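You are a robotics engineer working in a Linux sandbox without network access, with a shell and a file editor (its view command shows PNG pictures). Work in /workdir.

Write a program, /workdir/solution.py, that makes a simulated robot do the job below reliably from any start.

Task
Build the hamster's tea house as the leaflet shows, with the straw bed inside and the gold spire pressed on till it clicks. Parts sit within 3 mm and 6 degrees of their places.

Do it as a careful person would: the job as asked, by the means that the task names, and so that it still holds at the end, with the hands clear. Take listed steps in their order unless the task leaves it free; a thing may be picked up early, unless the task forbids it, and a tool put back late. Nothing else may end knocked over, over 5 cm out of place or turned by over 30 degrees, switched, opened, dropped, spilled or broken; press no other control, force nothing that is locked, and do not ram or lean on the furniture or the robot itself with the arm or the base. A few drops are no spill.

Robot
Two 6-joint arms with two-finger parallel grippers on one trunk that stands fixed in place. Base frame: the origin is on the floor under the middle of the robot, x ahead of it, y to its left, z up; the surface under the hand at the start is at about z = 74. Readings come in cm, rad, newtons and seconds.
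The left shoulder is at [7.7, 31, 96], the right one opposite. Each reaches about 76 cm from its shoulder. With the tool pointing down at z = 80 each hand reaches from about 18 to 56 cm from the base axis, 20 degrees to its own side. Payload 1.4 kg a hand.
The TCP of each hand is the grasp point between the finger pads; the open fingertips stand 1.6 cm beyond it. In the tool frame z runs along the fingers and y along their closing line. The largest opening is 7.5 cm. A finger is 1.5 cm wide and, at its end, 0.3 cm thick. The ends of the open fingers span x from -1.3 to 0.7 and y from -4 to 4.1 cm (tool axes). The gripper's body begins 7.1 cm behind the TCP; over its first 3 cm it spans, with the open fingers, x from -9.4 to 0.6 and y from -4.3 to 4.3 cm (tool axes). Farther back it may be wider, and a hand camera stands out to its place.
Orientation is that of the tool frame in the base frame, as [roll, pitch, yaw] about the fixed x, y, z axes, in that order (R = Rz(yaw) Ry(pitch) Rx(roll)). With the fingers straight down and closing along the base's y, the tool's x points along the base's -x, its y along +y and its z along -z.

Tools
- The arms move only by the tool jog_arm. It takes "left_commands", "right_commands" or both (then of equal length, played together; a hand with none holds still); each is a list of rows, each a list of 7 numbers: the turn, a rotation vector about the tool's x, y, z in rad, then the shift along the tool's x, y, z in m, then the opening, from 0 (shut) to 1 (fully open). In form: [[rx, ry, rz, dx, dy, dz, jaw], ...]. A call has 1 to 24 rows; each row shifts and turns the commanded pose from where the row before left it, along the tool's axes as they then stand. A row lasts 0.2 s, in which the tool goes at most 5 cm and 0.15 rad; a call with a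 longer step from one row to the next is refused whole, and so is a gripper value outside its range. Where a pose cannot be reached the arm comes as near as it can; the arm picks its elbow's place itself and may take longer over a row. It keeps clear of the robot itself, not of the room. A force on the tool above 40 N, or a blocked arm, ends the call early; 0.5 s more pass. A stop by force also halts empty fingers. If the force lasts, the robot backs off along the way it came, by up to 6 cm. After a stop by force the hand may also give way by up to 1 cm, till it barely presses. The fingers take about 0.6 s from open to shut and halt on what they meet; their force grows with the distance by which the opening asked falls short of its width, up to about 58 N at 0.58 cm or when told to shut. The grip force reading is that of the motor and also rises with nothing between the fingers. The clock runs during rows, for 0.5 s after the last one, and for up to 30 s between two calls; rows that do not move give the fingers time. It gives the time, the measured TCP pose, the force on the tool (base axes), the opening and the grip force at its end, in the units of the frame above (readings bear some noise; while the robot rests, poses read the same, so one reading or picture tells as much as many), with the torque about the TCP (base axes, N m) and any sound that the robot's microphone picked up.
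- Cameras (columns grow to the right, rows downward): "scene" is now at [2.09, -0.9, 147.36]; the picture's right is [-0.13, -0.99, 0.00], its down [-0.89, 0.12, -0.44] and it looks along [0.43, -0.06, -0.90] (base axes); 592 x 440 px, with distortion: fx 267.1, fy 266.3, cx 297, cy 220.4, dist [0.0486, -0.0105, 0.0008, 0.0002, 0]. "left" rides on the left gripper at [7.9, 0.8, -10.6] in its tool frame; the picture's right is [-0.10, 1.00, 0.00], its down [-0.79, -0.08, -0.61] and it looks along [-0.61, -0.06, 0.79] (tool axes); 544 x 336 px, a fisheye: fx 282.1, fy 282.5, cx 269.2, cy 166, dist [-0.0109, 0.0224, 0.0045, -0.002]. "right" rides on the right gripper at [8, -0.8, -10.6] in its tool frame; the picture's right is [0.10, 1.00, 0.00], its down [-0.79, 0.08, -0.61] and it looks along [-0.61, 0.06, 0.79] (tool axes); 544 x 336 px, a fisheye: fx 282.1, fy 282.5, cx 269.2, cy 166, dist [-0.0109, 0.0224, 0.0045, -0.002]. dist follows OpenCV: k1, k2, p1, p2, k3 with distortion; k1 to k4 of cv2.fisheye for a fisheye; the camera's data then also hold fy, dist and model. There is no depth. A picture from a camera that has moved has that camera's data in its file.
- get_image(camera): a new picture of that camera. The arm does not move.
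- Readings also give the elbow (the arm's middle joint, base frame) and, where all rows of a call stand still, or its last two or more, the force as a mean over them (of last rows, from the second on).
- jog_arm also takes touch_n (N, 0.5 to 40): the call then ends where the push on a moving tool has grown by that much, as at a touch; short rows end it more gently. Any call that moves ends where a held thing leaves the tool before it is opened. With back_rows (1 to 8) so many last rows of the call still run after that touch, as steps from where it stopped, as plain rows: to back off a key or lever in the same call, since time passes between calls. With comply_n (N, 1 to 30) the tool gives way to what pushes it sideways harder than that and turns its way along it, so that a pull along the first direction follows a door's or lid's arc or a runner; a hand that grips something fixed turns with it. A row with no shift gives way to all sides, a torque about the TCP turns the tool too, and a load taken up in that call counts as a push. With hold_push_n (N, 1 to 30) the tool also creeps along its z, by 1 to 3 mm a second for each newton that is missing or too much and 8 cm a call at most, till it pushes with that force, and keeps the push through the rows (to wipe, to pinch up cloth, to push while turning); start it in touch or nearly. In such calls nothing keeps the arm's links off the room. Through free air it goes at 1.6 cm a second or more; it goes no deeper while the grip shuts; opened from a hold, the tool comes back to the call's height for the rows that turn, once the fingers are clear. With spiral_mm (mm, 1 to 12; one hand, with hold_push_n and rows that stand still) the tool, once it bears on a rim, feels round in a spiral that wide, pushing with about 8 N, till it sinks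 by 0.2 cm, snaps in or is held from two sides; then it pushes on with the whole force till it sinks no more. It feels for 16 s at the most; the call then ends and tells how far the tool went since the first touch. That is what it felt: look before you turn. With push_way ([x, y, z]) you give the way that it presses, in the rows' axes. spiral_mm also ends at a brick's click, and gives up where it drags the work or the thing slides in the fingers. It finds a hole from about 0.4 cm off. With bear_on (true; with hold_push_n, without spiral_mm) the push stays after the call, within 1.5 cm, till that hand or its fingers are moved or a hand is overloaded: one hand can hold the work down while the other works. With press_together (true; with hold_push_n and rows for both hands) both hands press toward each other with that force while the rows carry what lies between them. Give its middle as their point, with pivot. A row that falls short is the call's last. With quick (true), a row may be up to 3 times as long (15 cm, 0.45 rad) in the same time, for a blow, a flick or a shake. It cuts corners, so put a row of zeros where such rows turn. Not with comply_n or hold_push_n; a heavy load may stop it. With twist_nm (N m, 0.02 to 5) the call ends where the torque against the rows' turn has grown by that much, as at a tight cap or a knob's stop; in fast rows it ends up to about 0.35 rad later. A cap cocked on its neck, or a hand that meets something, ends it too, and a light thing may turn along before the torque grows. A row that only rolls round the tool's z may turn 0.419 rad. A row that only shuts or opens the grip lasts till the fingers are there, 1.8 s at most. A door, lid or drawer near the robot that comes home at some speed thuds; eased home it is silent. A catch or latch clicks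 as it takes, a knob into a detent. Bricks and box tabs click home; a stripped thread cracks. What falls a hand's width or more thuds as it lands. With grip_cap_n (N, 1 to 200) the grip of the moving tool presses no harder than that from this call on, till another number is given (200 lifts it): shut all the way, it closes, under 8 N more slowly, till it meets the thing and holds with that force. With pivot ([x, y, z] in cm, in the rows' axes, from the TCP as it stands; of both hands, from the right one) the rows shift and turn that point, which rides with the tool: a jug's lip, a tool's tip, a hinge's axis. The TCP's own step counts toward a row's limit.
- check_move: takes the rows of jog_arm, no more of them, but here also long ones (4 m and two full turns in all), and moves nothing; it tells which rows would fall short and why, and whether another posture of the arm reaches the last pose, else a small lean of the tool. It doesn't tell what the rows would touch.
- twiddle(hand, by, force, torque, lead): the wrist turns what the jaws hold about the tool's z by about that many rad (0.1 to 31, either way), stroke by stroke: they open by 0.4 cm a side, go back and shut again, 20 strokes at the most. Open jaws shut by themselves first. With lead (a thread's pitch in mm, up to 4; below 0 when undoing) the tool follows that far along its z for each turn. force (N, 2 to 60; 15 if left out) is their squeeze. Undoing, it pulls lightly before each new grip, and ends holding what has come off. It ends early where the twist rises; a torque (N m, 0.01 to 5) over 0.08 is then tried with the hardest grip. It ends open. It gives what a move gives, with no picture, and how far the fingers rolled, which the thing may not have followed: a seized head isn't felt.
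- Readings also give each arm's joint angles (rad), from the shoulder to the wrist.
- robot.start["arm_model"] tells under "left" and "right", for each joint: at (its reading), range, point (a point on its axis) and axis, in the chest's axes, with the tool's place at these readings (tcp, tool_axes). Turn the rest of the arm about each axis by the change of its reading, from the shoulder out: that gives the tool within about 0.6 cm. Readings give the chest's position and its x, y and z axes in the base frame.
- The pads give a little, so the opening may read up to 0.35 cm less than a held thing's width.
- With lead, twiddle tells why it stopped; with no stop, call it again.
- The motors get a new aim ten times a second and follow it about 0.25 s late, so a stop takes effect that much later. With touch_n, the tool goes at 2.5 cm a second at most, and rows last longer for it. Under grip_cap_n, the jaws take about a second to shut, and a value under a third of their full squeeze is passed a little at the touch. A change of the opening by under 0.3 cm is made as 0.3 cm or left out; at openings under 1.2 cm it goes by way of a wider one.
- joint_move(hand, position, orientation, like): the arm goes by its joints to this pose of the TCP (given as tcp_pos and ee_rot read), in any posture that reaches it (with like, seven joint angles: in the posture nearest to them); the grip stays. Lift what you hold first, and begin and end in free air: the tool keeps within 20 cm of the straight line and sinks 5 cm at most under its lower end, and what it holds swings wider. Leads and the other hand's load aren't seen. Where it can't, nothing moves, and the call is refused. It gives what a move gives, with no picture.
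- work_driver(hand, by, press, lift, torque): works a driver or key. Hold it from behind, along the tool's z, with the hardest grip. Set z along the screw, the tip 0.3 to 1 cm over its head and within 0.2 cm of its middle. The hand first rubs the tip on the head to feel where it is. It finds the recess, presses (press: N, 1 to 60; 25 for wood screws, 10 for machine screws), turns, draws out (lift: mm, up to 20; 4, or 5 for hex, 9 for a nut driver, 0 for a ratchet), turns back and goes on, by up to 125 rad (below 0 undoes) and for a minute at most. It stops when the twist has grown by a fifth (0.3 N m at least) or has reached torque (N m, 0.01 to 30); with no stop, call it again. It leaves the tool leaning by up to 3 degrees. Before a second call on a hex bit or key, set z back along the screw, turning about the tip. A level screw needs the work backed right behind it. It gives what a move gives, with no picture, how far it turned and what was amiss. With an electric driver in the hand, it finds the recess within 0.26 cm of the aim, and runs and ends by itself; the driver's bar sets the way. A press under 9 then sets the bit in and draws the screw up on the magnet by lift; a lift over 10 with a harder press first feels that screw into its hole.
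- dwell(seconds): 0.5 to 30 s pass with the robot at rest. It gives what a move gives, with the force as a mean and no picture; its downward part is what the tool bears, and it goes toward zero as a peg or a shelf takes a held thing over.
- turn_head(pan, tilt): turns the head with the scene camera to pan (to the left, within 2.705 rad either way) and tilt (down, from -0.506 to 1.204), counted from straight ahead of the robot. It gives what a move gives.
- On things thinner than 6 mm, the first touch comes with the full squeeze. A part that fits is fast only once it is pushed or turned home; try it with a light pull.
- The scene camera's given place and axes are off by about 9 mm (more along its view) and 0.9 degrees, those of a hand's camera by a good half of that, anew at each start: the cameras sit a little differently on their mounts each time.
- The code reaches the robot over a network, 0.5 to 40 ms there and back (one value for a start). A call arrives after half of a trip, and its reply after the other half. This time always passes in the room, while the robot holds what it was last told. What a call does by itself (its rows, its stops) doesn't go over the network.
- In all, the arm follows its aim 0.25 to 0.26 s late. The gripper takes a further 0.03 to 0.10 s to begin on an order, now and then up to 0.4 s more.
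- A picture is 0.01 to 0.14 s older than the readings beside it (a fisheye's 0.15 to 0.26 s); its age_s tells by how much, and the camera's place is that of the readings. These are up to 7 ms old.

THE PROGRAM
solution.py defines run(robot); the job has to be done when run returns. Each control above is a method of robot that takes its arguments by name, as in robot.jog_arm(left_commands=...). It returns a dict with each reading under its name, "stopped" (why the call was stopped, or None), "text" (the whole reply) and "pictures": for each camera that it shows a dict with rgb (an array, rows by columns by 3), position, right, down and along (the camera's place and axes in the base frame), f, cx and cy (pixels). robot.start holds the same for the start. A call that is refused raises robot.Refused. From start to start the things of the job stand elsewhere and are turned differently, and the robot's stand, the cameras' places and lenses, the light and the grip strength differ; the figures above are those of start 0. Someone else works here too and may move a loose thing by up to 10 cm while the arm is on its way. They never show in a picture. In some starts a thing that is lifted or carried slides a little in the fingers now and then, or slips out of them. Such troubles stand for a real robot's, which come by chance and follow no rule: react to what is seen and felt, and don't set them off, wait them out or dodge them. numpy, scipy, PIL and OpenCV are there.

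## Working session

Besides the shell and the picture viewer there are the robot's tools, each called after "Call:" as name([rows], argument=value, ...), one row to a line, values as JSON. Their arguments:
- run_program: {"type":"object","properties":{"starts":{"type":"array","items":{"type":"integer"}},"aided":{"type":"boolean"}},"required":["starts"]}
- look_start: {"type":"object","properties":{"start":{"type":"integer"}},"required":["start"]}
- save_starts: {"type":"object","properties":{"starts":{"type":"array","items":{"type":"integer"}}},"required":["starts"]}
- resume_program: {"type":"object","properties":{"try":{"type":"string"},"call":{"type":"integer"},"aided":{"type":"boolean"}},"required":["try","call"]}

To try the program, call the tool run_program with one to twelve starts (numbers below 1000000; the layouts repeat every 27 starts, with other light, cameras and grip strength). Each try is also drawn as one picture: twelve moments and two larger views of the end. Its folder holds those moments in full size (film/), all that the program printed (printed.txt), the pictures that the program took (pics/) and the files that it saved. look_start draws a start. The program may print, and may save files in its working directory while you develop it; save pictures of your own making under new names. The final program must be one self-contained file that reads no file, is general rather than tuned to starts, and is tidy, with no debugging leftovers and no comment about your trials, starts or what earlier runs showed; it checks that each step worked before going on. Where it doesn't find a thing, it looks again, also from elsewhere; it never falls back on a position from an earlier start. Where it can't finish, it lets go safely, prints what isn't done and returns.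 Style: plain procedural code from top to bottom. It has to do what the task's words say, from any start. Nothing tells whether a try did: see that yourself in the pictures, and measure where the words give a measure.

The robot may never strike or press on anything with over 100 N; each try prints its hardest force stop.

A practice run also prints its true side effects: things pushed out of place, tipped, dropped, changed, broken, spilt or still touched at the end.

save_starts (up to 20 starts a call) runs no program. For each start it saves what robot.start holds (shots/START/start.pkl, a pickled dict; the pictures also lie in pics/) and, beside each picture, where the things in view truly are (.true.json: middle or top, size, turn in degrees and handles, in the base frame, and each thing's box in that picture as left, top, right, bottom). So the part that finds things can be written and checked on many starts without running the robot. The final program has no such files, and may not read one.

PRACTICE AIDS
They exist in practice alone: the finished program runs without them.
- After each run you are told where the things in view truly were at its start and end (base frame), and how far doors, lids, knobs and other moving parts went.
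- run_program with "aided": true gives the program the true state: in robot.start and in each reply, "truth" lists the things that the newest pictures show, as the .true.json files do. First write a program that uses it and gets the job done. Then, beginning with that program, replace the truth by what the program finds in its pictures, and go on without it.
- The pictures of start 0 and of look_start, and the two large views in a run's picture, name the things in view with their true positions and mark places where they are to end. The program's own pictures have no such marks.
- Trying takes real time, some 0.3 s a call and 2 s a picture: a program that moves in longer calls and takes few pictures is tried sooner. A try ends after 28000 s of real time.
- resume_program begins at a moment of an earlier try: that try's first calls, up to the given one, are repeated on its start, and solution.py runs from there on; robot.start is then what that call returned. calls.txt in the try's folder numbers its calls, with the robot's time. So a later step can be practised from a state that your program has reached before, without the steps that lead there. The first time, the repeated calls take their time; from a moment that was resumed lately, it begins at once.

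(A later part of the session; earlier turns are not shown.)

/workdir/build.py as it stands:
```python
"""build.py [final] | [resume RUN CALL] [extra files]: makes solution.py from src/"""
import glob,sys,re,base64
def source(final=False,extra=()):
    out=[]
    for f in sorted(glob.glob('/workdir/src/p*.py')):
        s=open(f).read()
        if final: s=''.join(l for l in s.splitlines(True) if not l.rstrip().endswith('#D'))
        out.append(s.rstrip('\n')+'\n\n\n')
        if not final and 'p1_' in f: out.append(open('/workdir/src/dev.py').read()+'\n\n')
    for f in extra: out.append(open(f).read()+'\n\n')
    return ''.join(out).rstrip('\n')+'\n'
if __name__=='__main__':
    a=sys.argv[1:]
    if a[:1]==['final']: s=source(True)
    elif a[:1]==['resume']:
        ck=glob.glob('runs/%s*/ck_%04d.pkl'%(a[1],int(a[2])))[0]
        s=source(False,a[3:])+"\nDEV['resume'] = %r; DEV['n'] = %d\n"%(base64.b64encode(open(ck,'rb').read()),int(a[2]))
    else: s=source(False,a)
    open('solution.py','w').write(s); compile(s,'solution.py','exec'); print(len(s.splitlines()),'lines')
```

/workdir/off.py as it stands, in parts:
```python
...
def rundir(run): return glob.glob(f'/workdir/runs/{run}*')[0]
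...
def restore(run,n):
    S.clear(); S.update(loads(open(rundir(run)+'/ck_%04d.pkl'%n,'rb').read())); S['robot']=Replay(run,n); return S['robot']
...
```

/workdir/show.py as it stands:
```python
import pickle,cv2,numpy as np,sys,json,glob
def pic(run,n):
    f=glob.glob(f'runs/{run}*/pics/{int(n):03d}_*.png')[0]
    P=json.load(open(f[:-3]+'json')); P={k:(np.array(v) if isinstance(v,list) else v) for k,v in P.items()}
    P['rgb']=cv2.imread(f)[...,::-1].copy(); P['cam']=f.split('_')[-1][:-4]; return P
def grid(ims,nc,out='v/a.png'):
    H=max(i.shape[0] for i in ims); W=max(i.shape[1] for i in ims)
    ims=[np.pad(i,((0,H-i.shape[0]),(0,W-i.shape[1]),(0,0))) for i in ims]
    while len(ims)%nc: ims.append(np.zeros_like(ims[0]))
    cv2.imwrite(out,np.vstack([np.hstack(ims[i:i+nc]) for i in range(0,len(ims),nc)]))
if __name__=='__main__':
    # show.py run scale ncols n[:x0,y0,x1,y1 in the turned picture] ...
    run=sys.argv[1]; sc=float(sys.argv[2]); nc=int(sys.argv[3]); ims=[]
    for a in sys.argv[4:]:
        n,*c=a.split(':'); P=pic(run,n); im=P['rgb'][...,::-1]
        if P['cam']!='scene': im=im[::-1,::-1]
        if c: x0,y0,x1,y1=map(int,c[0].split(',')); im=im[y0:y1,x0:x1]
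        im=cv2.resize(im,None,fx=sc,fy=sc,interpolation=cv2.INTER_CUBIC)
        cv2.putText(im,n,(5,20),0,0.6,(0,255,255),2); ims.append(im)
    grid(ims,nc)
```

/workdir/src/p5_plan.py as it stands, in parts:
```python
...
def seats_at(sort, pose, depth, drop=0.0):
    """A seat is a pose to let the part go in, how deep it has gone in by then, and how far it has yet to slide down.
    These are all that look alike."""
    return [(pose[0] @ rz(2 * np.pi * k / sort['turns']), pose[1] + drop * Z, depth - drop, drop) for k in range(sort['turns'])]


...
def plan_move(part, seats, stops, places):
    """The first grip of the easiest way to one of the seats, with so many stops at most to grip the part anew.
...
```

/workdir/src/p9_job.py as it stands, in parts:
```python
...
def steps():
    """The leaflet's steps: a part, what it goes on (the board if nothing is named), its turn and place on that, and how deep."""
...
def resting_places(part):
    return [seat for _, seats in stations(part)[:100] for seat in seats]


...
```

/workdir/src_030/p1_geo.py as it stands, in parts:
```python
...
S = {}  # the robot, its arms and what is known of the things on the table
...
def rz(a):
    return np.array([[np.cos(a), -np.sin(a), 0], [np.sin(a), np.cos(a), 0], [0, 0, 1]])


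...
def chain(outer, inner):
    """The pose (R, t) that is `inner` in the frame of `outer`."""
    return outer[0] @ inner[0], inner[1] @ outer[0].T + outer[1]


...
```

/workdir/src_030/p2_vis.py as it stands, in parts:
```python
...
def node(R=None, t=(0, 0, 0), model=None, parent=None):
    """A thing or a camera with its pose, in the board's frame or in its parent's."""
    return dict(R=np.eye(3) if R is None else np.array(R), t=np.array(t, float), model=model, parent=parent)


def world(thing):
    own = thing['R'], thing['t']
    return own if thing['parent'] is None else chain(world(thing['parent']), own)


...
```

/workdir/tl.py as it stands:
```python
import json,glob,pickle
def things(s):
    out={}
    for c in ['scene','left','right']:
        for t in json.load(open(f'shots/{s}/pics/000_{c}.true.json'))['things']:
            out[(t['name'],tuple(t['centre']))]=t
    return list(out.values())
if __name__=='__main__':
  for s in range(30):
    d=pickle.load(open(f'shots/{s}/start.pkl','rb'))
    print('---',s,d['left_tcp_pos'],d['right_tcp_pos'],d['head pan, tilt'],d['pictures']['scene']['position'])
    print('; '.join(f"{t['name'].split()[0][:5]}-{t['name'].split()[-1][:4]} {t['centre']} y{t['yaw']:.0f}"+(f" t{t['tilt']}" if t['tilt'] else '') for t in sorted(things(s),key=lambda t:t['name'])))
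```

```bash
cd /workdir; cat src/p7_pick.py src/p4_arm.py; cat pf3.py pf4.py
```

```text
# ---------------------------------------------------------------- picking up

def spot(view, part, least=0.4, earlier=()):
    """Takes a part's place from a picture, if it shows there."""
    before = part['R'], part['t']
    if find_in(view, part, earlier) > least:
        part['fixed'], part['lost'] = False, False
        return True
    part['R'], part['t'] = before
    return False


def view_of(part, point, slopes=(75, 60, 45), across=None):
    """A view of a point of the table from a free hand, or None. It keeps its place when the hand moves on."""
    for arm in sorted(free_arms(), key=lambda arm: -arm['side'] * point[1]):
        pose = viewpoint(arm, point + lathe((2, 0.5), n=6), obstacles(part), (24, 28, 33), slopes, across)
        if pose is not None and route(arm, pose) is not None:
            travel(arm, pose)
            set_jaws(arm, 7.5)
            view = look([arm])[0][0]
            attach(view, None)
            return view
    return None


def glance(part, point, again=True):
    """Looks for a part near a point; one that shows only at the picture's side gets a second look."""
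    view = view_of(part, point)
    if view is None or not spot(view, part, 0.45):
        return False
    return not again or np.linalg.norm(middle_of(part) - point) < 7 or glance(part, middle_of(part), False)


def size_up(part):
    """Looks at a lying spire from its side and from above: one line of sight does not tell whether its tip is down."""
    views = [view_of(part, middle_of(part), slopes, part['R'][:, 2]) for slopes in ((25, 35, 45), (85, 75, 65))]
    return None not in views and spot(views[1], part, 0.45, views[:1])


def locate(part):
    """Finds a part anew: the head's camera gives a hint, and the hands' cameras search the table from there."""
    for arm in S['arms']:
        park(arm)
    hint = middle_of(part)
    if spot(scene_view(), part, 0.15) and glance(part, middle_of(part)):
        return
    points = [np.array([x, y, 0.0]) for x in (-12, 11) for y in (-42, -26, -9, 9, 26, 42)]
    for point in [hint * [1, 1, 0]] + sorted(points, key=lambda point: np.linalg.norm(point - hint)):
        if glance(part, point):
            return
    part['lost'] = True
    raise Trouble('the %s is nowhere to be seen' % part['kind']['name'])


def hidden(view, part):
    """Whether other things keep most of a part from a camera."""
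    return len(outline(view, sights(), [part])['point']) < 0.25 * len(outline(view, [part], [part])['point'])


def recheck(arm, part, thorough):
    """Looks at a part from the hand over it, and all round it if it is not quite there. Tells whether its place is known."""
    if part['fixed']:
        views, share = look([arm], part, leeway((0.08, 0.15, 0.03), (1, 3, 2)), part['t'] + 0.5 * Z)
        return share > 0.3 or spot(views[0], part)
    views, share = look([arm], part, resting_spread(part, 0.3, 4), middle_of(part))
    if share > 0.5 and not thorough or hidden(views[0], part):
        return not thorough
    return spot(views[0], part) or share > 0.35


def nearest_turn(part, hold, pose):
    """Renames the part's like sides so that the hold comes nearest to a pose of the tool. Gives the hold's pose."""
    turns = part['kind']['turns']
    part['R'] = max((part['R'] @ rz(2 * np.pi * k / turns) for k in range(turns)), key=lambda R: np.trace(R @ hold[0] @ pose[0].T))
    return chain(world(part), hold)


def lift_neighbour(part, seats):
    """Where a part in its holder is in the way of a loose part, one hand holds it aside. Gives the other hand's grip."""
    waiting = [thing for thing in S['things'][2:] if thing['fixed'] and not thing['built']]
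    for neighbour in waiting if not part['fixed'] and len(free_arms()) == 2 else ():
        home = world(neighbour)
        if np.linalg.norm(home[1] - part['t']) < 14:
            neighbour['t'] = home[1] - 50 * Z
            plan, neighbour['t'] = plan_move(part, seats, 1, []), home[1]
            if plan is not None:
                neighbour.update(arms=[other(plan['arm'])], holder=seats_at(neighbour['kind'], home, 1.0))
                try:
                    park(pick(neighbour, neighbour['holder']))
                finally:
                    del neighbour['arms']
                return plan
    return None


def approach(part, seats):
    """Brings a hand close over the part and looks, till the part lies as the grip was planned for."""
    for attempt in range(6):
        if part['lost'] or not (attempt or part['fixed'] or any_grip(part)):
            locate(part)
        thorough = not size_up(part) if part['kind'] is SPIRE and part['R'][2, 2] < 0.9 else attempt == 0
        plan = plan_move(part, seats, 2, []) or plan_draw(part) or lift_neighbour(part, seats)
        if plan is None:
            part['lost'] = not part['fixed']
            raise Trouble('there is no way to grip the ' + part['kind']['name'])
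        arm, planned = plan['arm'], chain(world(part), plan['hold'])
        log('plan', arm['name'], plan['cost'], 'open', plan['opening'], 'lean', degrees_between(planned[0][:, 2], -Z), show(planned), 'to', show(plan['seat']), plan['seat'][2:])  #D
        part['failures'].append((arm, planned[0]))
        set_jaws(arm, plan['opening'])
        travel(arm, lifted(planned, 4))
        for close in (False, True):
            part['lost'] = not recheck(arm, part, thorough and not close)
            pose = nearest_turn(part, plan['hold'], planned)
            moved = difference(pose, planned, FINGER_END * Z)
            if part['lost'] or np.linalg.norm(moved[:3]) > 0.7 or np.linalg.norm(moved[3:]) > 0.15:
                break
            if close:
                return plan
            glide(arm, lifted(pose, 1.8), 1.0)
        if attempt == 0 or not part['lost']:
            part['failures'].pop()
    raise Trouble('the %s does not lie still' % part['kind']['name'])


def grasp(part, plan):
    """Goes down on the part and shuts the fingers, which square it up between them."""
    arm, goal = plan['arm'], chain(world(part), plan['hold'])
    trim(arm, lifted(goal, 1.5), FINGER_END * Z, (0.15, 0.5, 2, 2))
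    glide(arm, lifted(goal, 0.4), 0.7)
    trim(arm, goal, FINGER_END * Z, (0.1, 0.1, 1.5, 1.5))
    log('grasp miss', difference(goal, world(arm['tool']), FINGER_END * Z))  #D
    arm['width'] = plan['width']
    set_jaws(arm, 0, grip_cap_n=20 if part['kind'] is BED else 35)
    log('gap', arm['gap'], 'force', S['reply'][arm['name'] + '_grip_force'])  #D
    if not holding(arm):
        raise Trouble('the fingers have missed the ' + part['kind']['name'])
    part['from'] = (*world(part), part['fixed'])
    attach(part, arm['tool'])
    point = part['R'] @ plan['point'] + part['t']
    part['R'] = rotm(np.cross(part['R'] @ plan['hold'][0][:, 1], Y)) @ part['R']
    part['t'] = point * [1, 0, 1] - part['R'] @ plan['point']
    arm['held'], arm['bound'], part['fixed'] = part, plan['seat'], False


def draw_out(part, plan):
    """Sets the fingertips to a part and draws it a little way."""
    arm, pose, tips = plan['arm'], chain(world(part), plan['hold']), FINGER_END * Z
    trim(arm, lifted(pose, 1.2), tips, (0.07, 0.2, 2, 2))
    trim(arm, lifted(pose, 0.7), tips, (0.1, 0.1, 2, 2))
    trim(arm, lifted(pose, 0.3), tips, (0.07, 0.07, 2, 2))
    trim(arm, pose, tips, (0.12, 0.05, 3, 3), 5)
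    log('astride', difference(pose, world(arm['tool']), tips), S['reply'][arm['name'] + '_contact_force'])  #D
    S['robot'].get_image(camera=arm['name'])  #D
    for share in np.linspace(0, 1, 7)[1:] ** 1.5:
        trim(arm, drawn(pose, share * plan['way']), tips, (0.08 + 0.15 * share, 0.08, 3, 3), 4)
        log('drawn', difference(pose, world(arm['tool']), tips), S['reply'][arm['name'] + '_contact_force'])  #D
        S['robot'].get_image(camera=arm['name'])  #D
    rest(arm)
    rise(arm, 4, 0.5)
    part['t'], part['failures'] = part['t'] + 0.7 * plan['way'], []
    part['lost'] = not recheck(arm, part, True)


def pick(part, seats):
    """Takes a part up. Gives the arm, which is bound for one of the seats or for a place on the way."""
    for _ in range(4):
        plan = approach(part, seats)
        if 'way' not in plan:
            grasp(part, plan)
            rise(plan['arm'], 3.5, 0.5)
            return plan['arm']
        draw_out(part, plan)
    raise Trouble('the %s cannot be drawn clear' % part['kind']['name'])


# ---------------------------------------------------------------- where the hands truly are

FRICTION = np.array([10, 24, 19, 18, 16, 16]) * 1e-3  # how far a joint trails its command
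# An arm's faults: joint offsets, the place of its foot, the tool's turn and shift, and the sag of four joints.
FAULTS = np.r_[[0.04] * 6, [1.5] * 3, [0.01] * 3, [0.3] * 3, [0.015] * 4]
DRIFT = np.r_[[0.003] * 6, [0.04] * 3, [0.002] * 3, [0.03] * 3, [0] * 4]


class Trouble(Exception):
    """A step has not worked."""


def read_pose(reply, name):
    return Rotation.from_euler('xyz', reply[name + '_ee_rot']).as_matrix(), np.array(reply[name + '_tcp_pos'], float)


def camera_pose(picture):
    axes = np.array([picture['right'], picture['down'], picture['along']]).T
    return Rotation.from_matrix(axes).as_matrix(), np.array(picture['position'], float)


def new_arm(start, name, side):
    foot = np.array([6, 30 * side, 96.0])
    R, t = read_pose(start, name)
    q = inverse(R, t - foot)[0]
    tool = node()
    return dict(name=name, side=side, foot=foot, q=q, aim=(R, t - foot), push=np.zeros(6), jaw=1.0, held=None,
                width=0.0, lag=np.array([FRICTION, FRICTION]), stick=1.3 * np.array([FRICTION, FRICTION]),
                fault=np.zeros(19), doubt=np.diag(FAULTS ** 2), tool=tool, seen_at=q, barred=[],
                eye=node(*chain(undo((R, t)), camera_pose(start['pictures'][name])), parent=tool),
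                fingers=[node(model=m, parent=tool) for m in FINGERS],
                body=[node(model=m, parent=tool) for m in KNUCKLES + [PALM]])


def other(arm):
    return S['arms'][arm is S['arms'][0]]


def free_arms():
    return [arm for arm in S['arms'] if arm['held'] is None]


def bending(q, fault):
    _, lean, elbow, wrist, swing, _ = q.T
    fore, pitch, none = np.sin(lean + elbow - CRANK), lean + elbow + wrist, 0 * lean
    levers = [none, np.sin(lean) + 0.7 * fore, fore, np.sin(pitch), np.sin(swing) * np.cos(pitch), none]
    return fault[:6] + np.array(levers).T * [0, *fault[15:], 0]


def tool_pose(arm, q, fault=None):
    """The tool's pose in the board's frame at these joint readings."""
    fault = arm['fault'] if fault is None else fault
    R, t = forward(q + bending(q, fault))
    return R @ rotm(fault[9:12]), arm['foot'] + fault[6:9] + t + R @ fault[12:15]


def joints_for(arm, pose):
    """The joint readings that put the tool in a pose, and the room (about cm) that is left to the arm's limits."""
    fault = arm['fault']
    R = pose[0] @ rotm(-fault[9:12])
    bent, stretch = inverse(R, pose[1] - R @ fault[12:15] - arm['foot'] - fault[6:9])
    q = bent - bending(bent - bending(bent, fault), fault)
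    return q, np.minimum(stretch, 20 * np.minimum(q - Q_LOW, Q_HIGH - q).min(-1))


def difference(goal, pose, point=np.zeros(3)):
    """The shift of a point of the tool, and the turn, that lead from a pose to the goal."""
    return np.r_[goal[1] - pose[1] + (goal[0] - pose[0]) @ point, rotv(goal[0] @ pose[0].T)]


def uncertainty(arm):
    """How the tool's pose depends on the faults, the faults' covariance after the last moves, and the pose's."""
    q, fault = arm['q'], arm['fault']
    pose = tool_pose(arm, q)
    slopes = np.array([difference(tool_pose(arm, q, fault + 1e-4 * axis), pose) for axis in np.eye(19)]).T * 1e4
    doubt = arm['doubt'] + np.diag(DRIFT ** 2) * np.clip(np.abs(q - arm['seen_at']).max() * 5, 0.3, 1.5)
    return slopes, doubt, slopes @ doubt @ slopes.T


def learn(arm):
    """Takes the tool's pose, as just fitted to a picture, into the estimate of the arm's faults (a Kalman step)."""
    slopes, doubt, expected = uncertainty(arm)
    gain = doubt @ slopes.T @ np.linalg.inv(expected)
    for _ in range(3):
        arm['fault'] = arm['fault'] + gain @ difference(world(arm['tool']), tool_pose(arm, arm['q']))
    arm['doubt'] = doubt - gain @ slopes @ doubt + gain @ arm['tool']['cover'] @ gain.T
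    arm['seen_at'] = arm['q']


def take_readings(reply):
    S['reply'] = reply
    for arm in S['arms']:
        R, t = read_pose(reply, arm['name'])
        arm['q'] = inverse(R, t - arm['foot'])[0]
        arm['tool']['R'], arm['tool']['t'] = tool_pose(arm, arm['q'])
        arm['gap'] = reply[arm['name'] + '_finger_gap']
        for piece, side in zip(arm['fingers'] + arm['body'], SIGNS * 2):
            piece['t'] = side * arm['gap'] / 2 * Y


# ---------------------------------------------------------------- moving the arms

def holding(arm):
    return -0.45 < arm['gap'] - arm['width'] < 0.25 and arm['gap'] > 0.12


def anchor(arm):
    """Sets the commanded pose to where the arm is. After that it is known, as rows only ever add to it."""
    R, t = forward(arm['q'])
    try:
        take_readings(S['robot'].joint_move(hand=arm['name'], position=(t + arm['foot']).tolist(),
                                            orientation=Rotation.from_matrix(R).as_euler('xyz').tolist(),
                                            like=list(S['reply'][arm['name'] + '_joint angles'])))
    except S['robot'].Refused:
        return
    arm['aim'], arm['push'] = (R, t), np.zeros(6)


def command(arm, targets, **options):
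    """Sends joint targets, a row or more for each. Tells whether they were all played."""
    rows = []
    R0, t0 = arm['aim']
    for q in targets:
        R, t = forward(np.clip(q, Q_LOW, Q_HIGH))
        count = int(max(np.linalg.norm(rotv(R0.T @ R)) / 0.145, np.linalg.norm(t - t0) / 4.8)) + 1
        for left in range(count, 0, -1):  # the robot takes rows to four decimals
            turn, shift = np.round(rotv(R0.T @ R) / left, 4), np.round((t - t0) @ R0 / left / 100, 4)
            rows.append([*turn.tolist(), *shift.tolist(), float(arm['jaw'])])
            R0, t0 = R0 @ rotm(turn), t0 + R0 @ shift * 100
    for first in range(0, len(rows), 24):
        reply = S['robot'].jog_arm(**{arm['name'] + '_commands': rows[first:first + 24]}, **options)
        take_readings(reply)
        S['heard'] += str(reply.get('heard'))
        if reply['stopped'] or 'out of reach' in reply['text']:
            log('STOP', arm['name'], reply['stopped'], [l for l in reply['text'].split('\n') if 'reach' in l])  #D
            arm['aim'] = forward(arm['q'])
            anchor(arm)
            break
    else:
        arm['aim'] = R0, t0
    if arm['held'] is not None and not holding(arm):
        raise Trouble('the %s has slipped from the fingers' % arm['held']['kind']['name'])
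    return arm['aim'][1] is t0


def lag_for(arm, step):
    return np.sign(step) * np.where(step > 0, arm['lag'][1], arm['lag'][0])


def follow(arm, path):
    """Runs through a path of joint readings, each joint led by as much as it trails."""
    targets, last, lead, run_up = [], arm['q'], np.zeros(6), np.zeros(6)
    for q in path:
        step = q - last
        run_up = np.where(step * run_up > 0, run_up + step, step)
        lead = np.where(np.abs(run_up) > 2e-3, lag_for(arm, step), 0)
        targets.append(q + lead)
        last = q
    if not command(arm, targets + targets[-1:] * 2 + [path[-1]]):
        return False
    for j in np.flatnonzero(np.abs(run_up) > 0.03):
        way = int(run_up[j] > 0)
        trailed = (targets[-1][j] - arm['q'][j]) * np.sign(run_up[j])
        arm['lag'][way, j] += 0.4 * (np.clip(trailed, 0.3 * FRICTION[j], 1.7 * FRICTION[j]) - arm['lag'][way, j])
    arm['push'] = np.zeros(6)
    log(arm['name'], 'follow', len(path), 'dq', ((arm['q'] - path[-1]) * 1e3).round(), 't', arm['tool']['t'].round(2))  #D
    return True


def rest(arm, rows=2):
    """Takes the strain off the joints, so that they stand still."""
    arm['push'] = np.zeros(6)
    return command(arm, [arm['q']] * rows)


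def set_jaws(arm, opening, **options):
    arm['jaw'] = min(opening / 7.5, 1.0)
    arm['push'] = np.zeros(6)
    command(arm, [arm['q']] * (5 if opening else 11), **options)


def joint_slopes(arm, point):
    """How a point of the tool shifts, and how the tool turns, with each joint."""
    pose = tool_pose(arm, arm['q'])
    return np.array([difference(tool_pose(arm, arm['q'] + 1e-4 * axis), pose, point) for axis in np.eye(6)]).T * 1e4


def joint_step(arm, goal, point, slack):
    """The step of as few and as light joints as will bring a point of the tool within slack of the goal.
    Slack is sideways (cm), along the shoulder's arc (cm of height), in lean and in yaw (degrees)."""
    pose, slopes = tool_pose(arm, arm['q']), joint_slopes(arm, point)
    scale = np.diag([slack[0], slack[0], 0, *np.radians([slack[2], slack[2], slack[3]])])
    scale[:, 2] = slopes[:, 1] / slopes[2, 1] * slack[1]
    slopes, miss = np.linalg.solve(scale, slopes), np.linalg.solve(scale, difference(goal, pose, point))
    step = np.zeros(6)
    if np.abs(miss).max() > 1:
        for joints in ([1], [3, 4], [3, 4, 5], [1, 3, 4, 5], [0, 1, 3, 4, 5], [1, 2, 3, 4, 5], [0, 1, 2, 3, 4, 5]):
            step[:] = 0
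            step[joints] = np.linalg.lstsq(slopes[:, joints], miss, rcond=None)[0]
            if np.abs(miss - slopes @ step).max() < 0.75:
                break
        effect = np.abs(slopes * step).max(0)
        step[effect < min(0.4, effect.max())] = 0
    log('    miss', miss.round(1), 'step', (step * 1e3).round(), 'push', (arm['push'] * 1e3).round())  #D
    return step


def nudge(arm, step, hardest):
    """Commands a small step. A joint that friction has held back gets pushed a little harder each time."""
    way = np.sign(step)
    push = np.where(way == np.sign(arm['push']), np.abs(arm['push']) + 2e-3, 0.8 * np.abs(lag_for(arm, step)))
    arm['push'] = way * np.minimum(push, hardest * FRICTION)
    if not command(arm, [arm['q'] + step + arm['push']] * 2):
        raise Trouble('the arm was stopped')


def tap(arm, step):
    """Moves joints by a small step with a short pulse, which ends before a joint that breaks free can run on."""
    before, way = arm['q'], np.sign(step)
    step = np.abs(step) * 0.014 / max(np.abs(step).max(), 0.014)
    sides = (way > 0).astype(int), np.arange(6)
    arm['push'] = np.zeros(6)
    if not command(arm, [before + way * (arm['stick'][sides] + step / 0.5), before]):
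        raise Trouble('the arm was stopped')
    short = np.clip(step - way * (arm['q'] - before), -0.006, 0.006) * np.abs(way)
    arm['stick'][sides] = np.clip(arm['stick'][sides] + 0.8 * short, 0.5 * FRICTION, 3 * FRICTION)


def trim(arm, goal, point, slack, tries=12):
    """Brings a point of the tool to rest within slack of the goal, in free air."""
    arm['stick'][1, 1] = min(arm['stick'][1, 1], 1.8 * FRICTION[1])  # too hard a tap downward would strike what is below
    for _ in range(tries):
        step = joint_step(arm, goal, point, slack)
        if not step.any():
            return True
        if np.abs(step).max() < 0.03:
            tap(arm, step)
        elif not follow(arm, [arm['q'] + step * share for share in (0.4, 0.8, 1)]):
            raise Trouble('the arm was stopped')
    return False


from off import *
def case(run,n,t,r):
    restore(run,n)
    part=S['parts']['spire'][0]; part['lost']=False
    part['R'],part['t']=rotm(np.radians(r)),np.array(t)
    _,base,yaw,at,depth=steps()[-1]
    return part,seats_at(SPIRE,chain(world(base),(rz(yaw),np.array(at,float))),depth)
if __name__=='__main__':
    part,seats=case('030_start78',1025,[-12.15,9.61,0.73],[90.3,52.8,-90.3])
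    g=any_grip(part); print('any',g and (g['arm']['name'],g['cost'],g['opening'],show(chain(world(part),g['hold']))))
    opts=grip_options(part,seats_at(SPIRE,world(part),0)[:1]); print(len(opts))
    for cost,arm,number,seat in opts[:14]:
        R,point,width,_=(c[number] for c in SPIRE['holds']); hold=(R,point-(FINGER_END-0.4)*R[:,2]); pose=chain(world(part),hold)
        q=joints_for(arm,pose)[0]; pts,rad,berth=hand_points(arm,q,2.7)
        print(round(cost,2),arm['name'],show(pose),'room',(clearance(pts,rad,obstacles(part))/berth).min().round(2),'trunk',round(room_at(arm,q,2.7,[]),2),'part',clearance(pts,rad,[part]).min().round(2),finger_room(arm,pose,part,width,obstacles(part)))
    t=time.time(); p=plan_move(part,seats,2); print(p and (p['arm']['name'],p['cost'],show(p['seat'])),time.time()-t)
from pf3 import *
for a in [('030_start78',1025,[-12.15,9.61,0.73],[90.3,52.8,-90.3]),('030_start78',1025,[-12.15,9.29,1.05],[106.4,61.7,-77.7]),('030_start78',1025,[-2.86,-26.62,1.05],[80.1,83.4,-58.6]),('030_start54',865,[20.97,-35.17,-0.64],[114.6,52.8,-83.7]),('030_start87',1051,[18.13,-24.85,-0.65],[-139.6,13.5,102.]),('029_start25',978,[-6.09,-11.22,0.73],[-85.7,57,85.7]),('029_start62',1093,[-6.09,-11.22,0.73],[-85.7,57,85.7])]:
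    part,seats=case(*a)
    for x in S['arms']: x['barred']=[]
    for hop in range(3):
        t=time.time(); p=plan_move(part,seats,2,[])
        if p is None: print(a[0],'NONE',round(time.time()-t)); break
        print(a[0],hop,p['arm']['name'],round(p['cost'],1),'lean %.0f %.0f'%tuple(degrees_between(chain(x,p['hold'])[0][:,2],-Z) for x in (world(part),p['seat'])),show(p['seat']),'tilt %.0f'%degrees_between(p['seat'][0][:,2],Z),round(time.time()-t),'s',flush=True)
        if p['seat'][2] or p['seat'][0][2,2]>0.9: break
        part['R'],part['t']=p['seat'][:2]
```

```bash
cd /workdir; cat off.py; ls runs | tail -15; ls runs/030_start26* | head -40; cat src/dev.py
```

```text
import sys,pickle,glob,json,time
import build
exec(compile(build.source(),'sol','exec'))
from show import grid
cv2.setNumThreads(1)
DEV['dir']='/workdir/v'; DEV['snaps']=False
class Start:
    class Refused(Exception): pass
    def __init__(s,n): s.start=pickle.load(open(f'shots/{n}/start.pkl','rb'))
from tl import things as truth_things
def floor_of(s):
    T=truth_things(s)
    for t in T:
        if 'floor' in t['name']: return t['centre'][:2]
    for t in T:
        if 'doorway' in t['name']: return [round(t['centre'][0]+.8,1),round(t['centre'][1]-21.5,1)]
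    for t in T:
        if 'paper' in t['name']: return [round(t['centre'][0]-5.2,1),round(t['centre'][1]-30,1)]
    p=[t['centre'] for t in T if 'railing' in t['name']]
    return [round(max(c[0] for c in p)+2.5,1),round(p[0][1]+32.5,1)]
NAMES=dict(bed='straw',wide_roof='wide',storey='storey',top_roof='pointed',spire='spire')
def true_of(s,key):
    F=np.r_[floor_of(s),75.7]
    for t in truth_things(s):
        if NAMES[key] in t['name']: return np.array(t['centre'])-F,t['yaw'],t['tilt']
class Diverged(Exception): pass
def rundir(run): return glob.glob(f'/workdir/runs/{run}*')[0]
def load_rec(run):
    d=rundir(run); rec=pickle.load(open(d+'/rec.pkl','rb'))
    files=sorted(glob.glob(d+'/pics/*.png'),key=lambda f:int(f.split('/')[-1].split('_')[0]))
    first=[f for f in files if f.split('/')[-1].startswith('000_')]; rest_=[f for f in files if f not in first]; k=0
    for n,name,kw,r in rec:
        if isinstance(r,dict):
            for c,p in r['pictures'].items():
                if name=='start': p['file']=([f for f in first if c in f.split('/')[-1]] or [None])[0]
                elif k<len(rest_):
                    while k<len(rest_)-1 and not (c in rest_[k].split('/')[-1] and np.allclose(json.load(open(rest_[k][:-3]+'json'))['position'],p['position'])): k+=1
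                    p['file']=rest_[k]; k+=1
    return {n:(name,kw,r) for n,name,kw,r in rec}
def with_rgb(r):
    r=dict(r); r['pictures']={c:dict(p,rgb=cv2.imread(p['file'])[...,::-1].copy()) for c,p in r['pictures'].items() if p.get('file')}; return r
class Replay:
    class Refused(Exception): pass
    def __init__(s,run,n=0):
        s.rec=load_rec(run); s.start=with_rgb(s.rec[min(s.rec)][2]); DEV['n']=n
    def __getattr__(s,name):
        def call(**k):
            DEV['n']+=1
            if DEV['n'] not in s.rec or s.rec[DEV['n']][0]!=name: raise Diverged(DEV['n'],name)
            r=s.rec[DEV['n']][2]
            if isinstance(r,str): raise s.Refused(r)
            return with_rgb(r)
        return call
def restore(run,n):
    S.clear(); S.update(loads(open(rundir(run)+'/ck_%04d.pkl'%n,'rb').read())); S['robot']=Replay(run,n); return S['robot']
def view_at(n):
    """the picture of call n on the present state's camera"""
    r=with_rgb(S['robot'].rec[n][2]); c,p=list(r['pictures'].items())[0]
    return make_view(p,c,S['scene'] if c=='scene' else S['arms'][c=='right']['eye'])
import types
def replay(run,n,stop,fn):
    """replays fn from checkpoint n; gives (views,lines) of the snap at call `stop`"""
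    restore(run,n); got={}
    class Done(Exception): pass
    def sn(views,lines,label=''):
        if DEV['n']>=stop: got.update(views=views,lines=lines); raise Done
    g=globals(); old=g['snap']; g['snap']=sn
    try: fn()
    except Done: pass
    g['snap']=old
    return got['views'],got['lines']
def wire(im,view,things,sc,col=(0,255,255)):
    for th in things:
        R,t=world(th); m=th['model']
        for a,b in m['points'][m['edges']]:
            p=(project(view,np.linspace(a,b,6)@R.T+t)+.5)*sc-.5
            if view['lens']['model']=='fisheye': p=np.array(im.shape[1::-1])-1-p
            cv2.polylines(im,[np.round(p*16).astype('i4')],False,col,1,cv2.LINE_AA,4)
    return im
def nextstep(): install(*steps()[S['next']])
def pts(make,g): return np.vstack([c for c,_ in make(g)])
def bundle(G,jobs,free,keys,reach=4,sig=.3,spacing=3):
    allth={id(t):t for j in jobs for t in j[1]}.values()
    L=gather(jobs,free,reach,spacing); cols=np.zeros((len(L['job']),len(keys))); cache={}
    for j,(v,things,wanted) in enumerate(jobs):
        for k,th in enumerate(things):
            m=(L['job']==j)&(L['number']==k)
            if not m.any() or 'make' not in th: continue
            if id(th['make']) not in cache:
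                p0=pts(th['make'],G); cache[id(th['make'])]=[(pts(th['make'],{**G,key:G[key]+.01})-p0)/.01 for key in keys]
            e=th['model']['edges'][L['edge'][m]]; s=L['share'][m][:,None]; R=world(th)[0]
            for c,d in enumerate(cache[id(th['make'])]):
                if not d.any(): continue
                D=(d[e[:,0]]*(1-s)+d[e[:,1]]*s)@R.T
                cols[m,c]=((project(v,L['point'][m]+1e-3*D)-L['pixel'][m])*L['normal'][m]).sum(1)*1e3*sig
    L['slopes']=np.hstack([L['slopes'],cols])
    start=np.concatenate([t['step'] for t in free]+[np.zeros(len(keys))])
    step,firm=settle(L,start,np.zeros_like(start),(reach/2,reach/3,reach/3,reach/4))
    for k,t in enumerate(free): set_step(t,(start+step)[6*k:6*k+6])
    sd=np.sqrt(np.diag(np.linalg.inv(firm)))[6*len(free):]*sig
    for c,key in enumerate(keys): G[key]+=step[6*len(free)+c]*sig
    remake(G,allth)
    print('met',L['met'][L['clear']].mean().round(3),'rms',L['miss'][L['met']].std().round(3),' '.join('%s=%.2f(%.2f)'%(k,G[k],e) for k,e in zip(keys,sd)))
    return L
def remake(G,things):
    sh={}
    for th in things:
        if 'make' in th:
            if id(th['make']) not in sh: sh[id(th['make'])]=shape(th['make'](G))
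            th['model']=sh[id(th['make'])]
def collect(run,n,stop,fn=None):
    """replays from checkpoint n; gives frozen (n, views, things) of each look up to call `stop`"""
    restore(run,n); got=[]
    class Done(Exception): pass
    def sn(views,lines,label=''):
        th=[dict(node(*world(t),t['model']),kind=t.get('kind'),fixed=t.get('fixed'),held=t['parent'] is not None) for t in sights()]
        got.append((DEV['n'],[dict(node(*world(v)),lens=v['lens'],rgb=v['rgb'].astype('f2')) for v in views],th))
        if DEV['n']>=stop: raise Done
    g=globals(); old=g['snap']; g['snap']=sn
    try: (fn or nextstep)()
    except (Done,Diverged,Trouble) as e: print(run,n,'ended',DEV['n'],type(e).__name__,e)
    g['snap']=old
    return got
def thaw(v):
    v['rgb']=v['rgb'].astype('f4'); v['maps']=colour_maps(v['rgb']); return v
029_start62
029_start78
029_start90
030_start118
030_start16
030_start22
030_start25
030_start26
030_start54
030_start55
030_start58
030_start62
030_start73
030_start78
030_start87
calls.txt
ck_0024.pkl
ck_0030.pkl
ck_0085.pkl
ck_0140.pkl
ck_0185.pkl
ck_0237.pkl
ck_0289.pkl
ck_0355.pkl
ck_0414.pkl
ck_0473.pkl
ck_0664.pkl
ck_0719.pkl
ck_0773.pkl
ck_0844.pkl
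ck_0892.pkl
ck_0952.pkl
ck_1094.pkl
film
film.png
log.txt
looks.pkl
o_0010_scene0.jpg
o_0014_mount0.jpg
o_0014_mount1.jpg
o_0016_0.jpg
o_0021_mount0.jpg
o_0021_mount1.jpg
o_0023_0.jpg
o_0030_0.jpg
o_0035_0.jpg
o_0038_0.jpg
o_0051_0.jpg
o_0051_1.jpg
o_0061_0.jpg
o_0061_1.jpg
o_0067_0.jpg
o_0067_1.jpg
o_0079_0.jpg
o_0079_1.jpg
# ---- development aids (never in the final file)
import time, pickle, io, base64, os, traceback
np.set_printoptions(precision=2, suppress=True, linewidth=200)
DEV = dict(n=0, rec=[], t=0, t0=time.time(), cpu0=time.process_time(), out=None, snaps=True, dir='.')
def log(*a):
    if DEV['out'] is None: DEV['out'] = open(os.path.join(DEV['dir'], 'log.txt'), 'w')
    DEV['out'].write('[%d] ' % DEV['n'] + ' '.join('%.2f' % x if isinstance(x, (float, np.floating)) else str(x) for x in a) + '\n'); DEV['out'].flush()
def _names():
    out = {}
    for k, v in globals().items():
        if k.isupper() and k not in ('S', 'DEV'):
                out[k] = v
                if 'model' in v: out[k + '.model'] = v['model']
            elif isinstance(v, list) and v and isinstance(v[0], dict):
                for i, w in enumerate(v): out['%s.%d' % (k, i)] = w
    return out
def dumps(x):
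    ids = {id(v): k for k, v in _names().items()}
    class P(pickle.Pickler):
        def persistent_id(s, o): return ids.get(id(o))
    b = io.BytesIO(); P(b).dump(x); return b.getvalue()
def loads(b):
    names = _names()
    class U(pickle.Unpickler):
        def persistent_load(s, k): return names[k]
    return U(io.BytesIO(b)).load()
def slim(r):
    r = {k: v for k, v in r.items() if k not in ('arm_model',)}
    r['pictures'] = {c: {k: v for k, v in p.items() if k != 'rgb'} for c, p in (r.get('pictures') or {}).items()}
    return r
def checkpoint(label):
    log('=====', label, 'robot t', DEV['t'], 'real', time.time() - DEV['t0'], 'cpu', time.process_time() - DEV['cpu0'])
    if DEV['snaps']:
        st = {k: v for k, v in S.items() if k not in ('robot', 'views')}; st['reply'] = slim(st['reply'])
        open(os.path.join(DEV['dir'], 'ck_%04d.pkl' % DEV['n']), 'wb').write(dumps(st))
        flush()
def flush():
    if DEV.get('looks'): pickle.dump(DEV['looks'], open(os.path.join(DEV['dir'], 'looks.pkl'), 'wb'))
    if DEV['rec']: pickle.dump(DEV['rec'], open(os.path.join(DEV['dir'], 'rec.pkl'), 'wb'))
class Recorder:
    def __init__(s, robot):
        s.r = robot; s.start = robot.start; s.Refused = robot.Refused
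        DEV['rec'].append((DEV['n'], 'start', {}, slim(robot.start)))
    def __getattr__(s, name):
        def call(**k):
            DEV['n'] += 1
            if time.time() - DEV['t0'] > DEV.get('limit', 3300): raise TimeoutError('dev limit')
            try: r = getattr(s.r, name)(**k)
            except s.Refused as e:
                DEV['rec'].append((DEV['n'], name, k, str(e))); log('REFUSED', name, e); raise
            DEV['rec'].append((DEV['n'], name, k, slim(r))); DEV['t'] = r.get('t', DEV['t'])
            if r.get('truth'): DEV['truth'] = r['truth']
            return r
        return call
def overlay(view, lines, job=0, sc=2):
    im = cv2.resize(np.clip(view['rgb'], 0, 255).astype('u1')[..., ::-1], None, fx=sc, fy=sc, interpolation=cv2.INTER_CUBIC)
    if lines is not None:
        for i in np.flatnonzero(lines['job'] == job) if 'job' in lines else range(len(lines['pixel'])):
            p = (lines['pixel'][i] + .5) * sc - .5
            c = (255, 255, 0) if 'met' not in lines else (0, 255, 0) if lines['met'][i] else (255, 0, 255) if lines['clear'][i] else (255, 100, 0)
            cv2.circle(im, (int(round(p[0] * 16)), int(round(p[1] * 16))), 14, c, -1, cv2.LINE_AA, 4)
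    return im[::-1, ::-1].copy() if view['lens']['model'] == 'fisheye' else im
def snap(views, lines, label=''):
    if DEV['snaps']:
        DEV.setdefault('looks', []).append((DEV['n'], [world(v) for v in views], [(t['kind']['name'] if 'kind' in t else '', *world(t), t['parent'] is not None) for t in sights()], dict(S['gain'])))
        for j, v in enumerate(views):
            cv2.imwrite(os.path.join(DEV['dir'], 'o_%04d_%s%d.jpg' % (DEV['n'], label, j)), overlay(v, lines, j), [1, 80])
def show(pose):
    return 't %s r %s' % (pose[1].round(2), np.degrees(rotv(pose[0])).round(1))
```

```bash
cd /workdir; cat > pf5.py <<'E'
from off import *
for run in sys.argv[1:]:
    cks=sorted(int(f[-8:-4]) for f in glob.glob(rundir(run)+'/ck_*.pkl'))
    out=[]
    for n in cks[1:-1]:
        restore(run,n)
        if 'next' not in S: continue
        part,base,yaw,at,depth=steps()[S['next']]
        if part['lost']: out.append('%s:lost'%part['kind']['name']); continue
        pose = chain(world(base or node()), (rz(yaw), np.array(at, float)))
        seats=[seat for drop in ((2, 3, 4.5) if depth > 5 else (0,)) for seat in seats_at(part['kind'], pose, depth, drop)]
        t=time.time(); p=plan_move(part,seats,2,[]); t1=time.time()-t
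        t=time.time(); r=resting_places(part); t2=time.time()-t
        arrived=p and any(np.array_equal(p['seat'][1], seat[1]) for seat in seats)
        out.append('%s:%s%s(%.0fs,%d)'%(part['kind']['name'][:6],p and '%s%.1f'%(p['arm']['name'][0],p['cost']),'' if arrived else '*',t1,len(r)))
    print(run,' '.join(out),flush=True)
E
(timeout 550 python3 pf5.py 030_start26 030_start54 030_start16 > a1.txt 2>&1 &  timeout 550 python3 pf5.py 030_start78 030_start87 030_start73 > a2.txt 2>&1; wait); cat a1.txt a2.txt
```

```text
030_start26 bed:l1.5(1s,40) post:l2.5(0s,20) post:l0.7(0s,20) post:l1.0(0s,20) post:l1.2(0s,20) wall:l3.0(0s,2) wall:l1.6(0s,4) wall:l2.1(0s,6) wall:l19.0*(1s,8) railin:r3.2(0s,2) railin:r1.2(0s,4) wide r:r2.5(0s,0) storey:r2.7(0s,608) pointe:l0.7(0s,56) spire:r14.0*(16s,1608)
030_start54 bed:r1.5(2s,16) post:l-0.2(0s,20) post:l-0.4(0s,20) post:l-0.4(0s,20) post:l-0.4(0s,20) wall:r1.5(0s,2) wall:r4.4(0s,4) wall:l1.3(0s,6) wall:l1.6(0s,8) railin:r1.0(1s,2) railin:r3.5(1s,4) wide r:r-0.4(0s,0) storey:r4.8*(4s,608) pointe:l-0.2(0s,56) spire:r6.4(8s,1608)
030_start16 bed:l3.4(2s,16) post:l0.3(0s,20) post:l-0.2(0s,20) post:l-0.2(0s,20) post:l-0.1(0s,20) wall:l1.9(0s,2) wall:l1.3(0s,4) wall:l1.4(0s,6) wall:l3.0(0s,8) railin:r1.6(0s,2) railin:r1.2(1s,4) wide r:r1.2(0s,0) storey:r0.6(0s,608) pointe:l-0.2(0s,56) spire:r7.2*(16s,1608)
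030_start78 bed:l7.3(3s,40) post:r1.5(0s,20) post:l-0.2(0s,20) post:l-0.4(0s,20) post:l-0.4(0s,20) wall:r1.2(0s,2) wall:r2.7(0s,4) wall:l1.3(0s,6) wall:l2.3(0s,8) railin:r1.0(1s,2) railin:r1.9(0s,4) wide r:r-0.4(0s,0) storey:r0.0(0s,608) pointe:None*(0s,32) spire:r7.6*(12s,1608)
030_start87 bed:None*(1s,24) post:l1.4(0s,20) post:l-0.2(0s,20) post:l-0.4(0s,20) post:l-0.4(0s,20) wall:r1.2(0s,2) wall:r2.6(0s,4) wall:l1.3(0s,6) wall:l2.2(0s,8) railin:r1.0(1s,2) railin:r1.8(0s,4) wide r:r-0.4(0s,0) storey:r-0.4(0s,608) pointe:r0.7(0s,56) spire:r26.8*(27s,1608)
030_start73 bed:r2.2(0s,24) post:l4.2*(0s,20) post:l0.4(0s,20) post:l0.3(0s,20) post:l-0.2(0s,20) wall:r3.1(0s,2) wall:l1.7(0s,4) wall:l1.9(0s,6) wall:l5.3(0s,8) railin:r1.0(0s,2) railin:r1.2(1s,4) wide r:r-0.2(0s,0) storey:r-0.2(0s,608) pointe:r-0.2(0s,56) spire:l17.7*(7s,1608)
```

```bash
cd /workdir; grep -n "=====\|plan \|TROUBLE\|hemmed" runs/030_start78/log.txt | cut -c1-220 | tail -32; grep -n "=====\|plan \|TROUBLE\|hemmed" runs/030_start87/log.txt | cut -c1-220 | head -12
```

```text
1151:[637] plan right 0.99 open 2.80 lean 15.00 t [ -2.5  -32.36   3.73] r [119.3 119.3 -15.7] to t [-6.7  5.   0.2] r [  0.   0. 180.] (1.0, 0)
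1395:[775] ===== step 10 railing robot t 951.90 real 1290.47 cpu 106.26
1396:[775] plan right 1.94 open 2.80 lean 0.00 t [ -8.   -32.5    3.75] r [127.3 127.3   0. ] to t [-6.7 -5.   0.2] r [  0.   0. 180.] (1.0, 0)
1482:[830] ===== step 11 wide roof robot t 1024.10 real 1370.92 cpu 113.60
1483:[830] plan right -0.39 open 6.20 lean 15.02 t [  5.36 -19.56   4.12] r [  0.4 165.    0. ] to t [1.5  0.   7.75] r [  0.   0. 180.] (1.0, 0)
1510:[838] plan right -0.39 open 6.20 lean 15.06 t [  5.95 -20.01   3.19] r [  0.  164.9  -0.2] to t [1.5  0.   7.75] r [  0.   0. 180.] (1.0, 0)
1601:[895] ===== step 12 storey robot t 1105.00 real 1480.72 cpu 126.17
1602:[895] plan right 0.00 open 7.20 lean 4.18 t [ -2.77 -41.58   1.69] r [-116.  -133.2   -3.8] to t [1.53 0.   8.93] r [-0.1 -0.  90.1] (1.7, 0)
1707:[954] ===== step 13 pointed roof robot t 1176.30 real 1577.16 cpu 137.77
1760:[977] plan right 2.23 open 4.00 lean 29.79 t [-13.84 -16.59   4.69] r [ -37.6 -146.1   -9.8] to t [ 1.55  0.03 11.73] r [   0.     0.1 -179.7] (0.8, 0)
1838:[1025] ===== step 14 spire robot t 1286.80 real 1711.21 cpu 153.23
1853:[1036] plan right 0.06 open 1.10 lean 0.00 t [ -2.84 -27.24   2.71] r [124.7 129.8   0. ] to t [ -2.86 -26.62   1.05] r [ 80.1  83.4 -58.6] ()
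1946:[1102] plan right 6.79 open 3.70 lean 22.54 t [ -2.71 -27.82   1.93] r [-114.8 -115.   -22.9] to t [-8.27 15.52  0.25] r [-10.5  18.2  59.4] (0, 0)
2004:[1134] plan right -0.04 open 3.70 lean 7.15 t [-8.33 15.29  1.87] r [-84.2 151.9   5.2] to t [ 1.62  0.01 15.97] r [-0.1  0.2 31. ] (0.9, 0)
2250:[1287] TROUBLE the spire has not stayed in its place
2251:[1287] plan right -0.11 open 3.70 lean 7.31 t [ 1.51 -0.04 17.84] r [-45.6 166.8   2.6] to t [ 1.62  0.01 15.97] r [-0.1  0.2 31. ] (0.9, 0)
2293:[1310] plan right 0.00 open 1.10 lean 0.00 t [-12.46   8.77   2.71] r [-90.5 155.6   0. ] to t [-12.15   9.31   1.05] r [106.4  61.8 -77.7] ()
2395:[1372] plan right 0.00 open 1.10 lean 0.00 t [-12.47   9.04   2.71] r [  90.8 -155.4   -0. ] to t [-12.15   9.61   0.73] r [ 90.3  52.8 -90.3] ()
2491:[1443] plan right 0.00 open 1.10 lean 0.00 t [-12.64   9.1    2.67] r [  91.8 -154.8    0. ] to t [-12.33   9.67   0.69] r [ 89.6  53.2 -90. ] ()
2583:[1512] plan right 0.00 open 1.10 lean 0.00 t [-12.69   9.14   2.63] r [  91.8 -154.8    0. ] to t [-12.38   9.71   0.65] r [ 89.4  53.2 -90.2] ()
2667:[1579] TROUBLE the spire cannot be drawn clear
2683:[1592] plan right 0.00 open 1.10 lean 0.00 t [-13.41   9.18   2.71] r [  93.2 -154.    -0. ] to t [-13.12   9.73   1.05] r [104.8  63.4 -76.6] ()
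2786:[1659] plan right 0.00 open 1.10 lean 0.00 t [-13.9    9.36   2.72] r [  93.7 -153.7    0. ] to t [-13.62   9.91   1.06] r [104.5  63.7 -76.3] ()
2898:[1734] plan right 0.00 open 1.10 lean 0.00 t [-14.37   9.58   2.71] r [  99.3 -150.1   -0. ] to t [-14.12  10.15   1.06] r [101.2  66.9 -73.9] ()
3067:[1870] TROUBLE the spire is nowhere to be seen
3158:[1943] TROUBLE the spire is nowhere to be seen
3270:[2022] TROUBLE the spire is nowhere to be seen
3371:[2100] TROUBLE the spire is nowhere to be seen
3480:[2178] TROUBLE the spire is nowhere to be seen
3587:[2256] TROUBLE the spire is nowhere to be seen
3598:    plan = approach(part, seats)
3607:[2258] ===== end robot t 3268.20 real 5857.34 cpu 2005.80
62:[24] ===== surveyed robot t 41.70 real 39.53 cpu 6.25
98:[30] hemmed in spire False
99:[30] hemmed in pointed roof False
100:[30] hemmed in storey False
101:[30] ===== step 0 bed robot t 49.80 real 51.84 cpu 8.49
123:[37] plan left 11.55 open 0.40 lean 25.78 t [-17.25  29.13   0.81] r [-113.  -113.    25.9] to t [-15.23  32.36  -0.16] r [ -7.7 -23.4  40. ] ()
222:[90] plan right 0.98 open 2.56 lean 30.00 t [-8.2  31.38  6.5 ] r [-110.4  110.4   29.6] to t [-8.2 33.5  0. ] r [0. 0. 0.] (1.0, 0.0)
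244:[108] plan left 8.39 open 7.50 lean 28.54 t [-14.    35.12   2.22] r [  77.3 -133.8   21. ] to t [1.5 0.  1.2] r [  0.   0. 180.] (0.3, 0)
396:[198] ===== step 1 post robot t 294.30 real 403.11 cpu 42.64
397:[198] plan left 1.37 open 4.00 lean 30.00 t [11.78 18.    6.44] r [  0. 150.   0.] to t [ 5.7 -5.4  1.2] r [ -0.  -0. -90.] (1.0, 0)
562:[300] ===== step 2 post robot t 415.90 real 545.58 cpu 55.02
563:[300] plan left -0.19 open 4.00 lean 22.50 t [11.78 23.8   6.45] r [  0.  157.5   0. ] to t [-2.7 -5.4  1.2] r [ -0.  -0. -90.] (1.0, 0)
```

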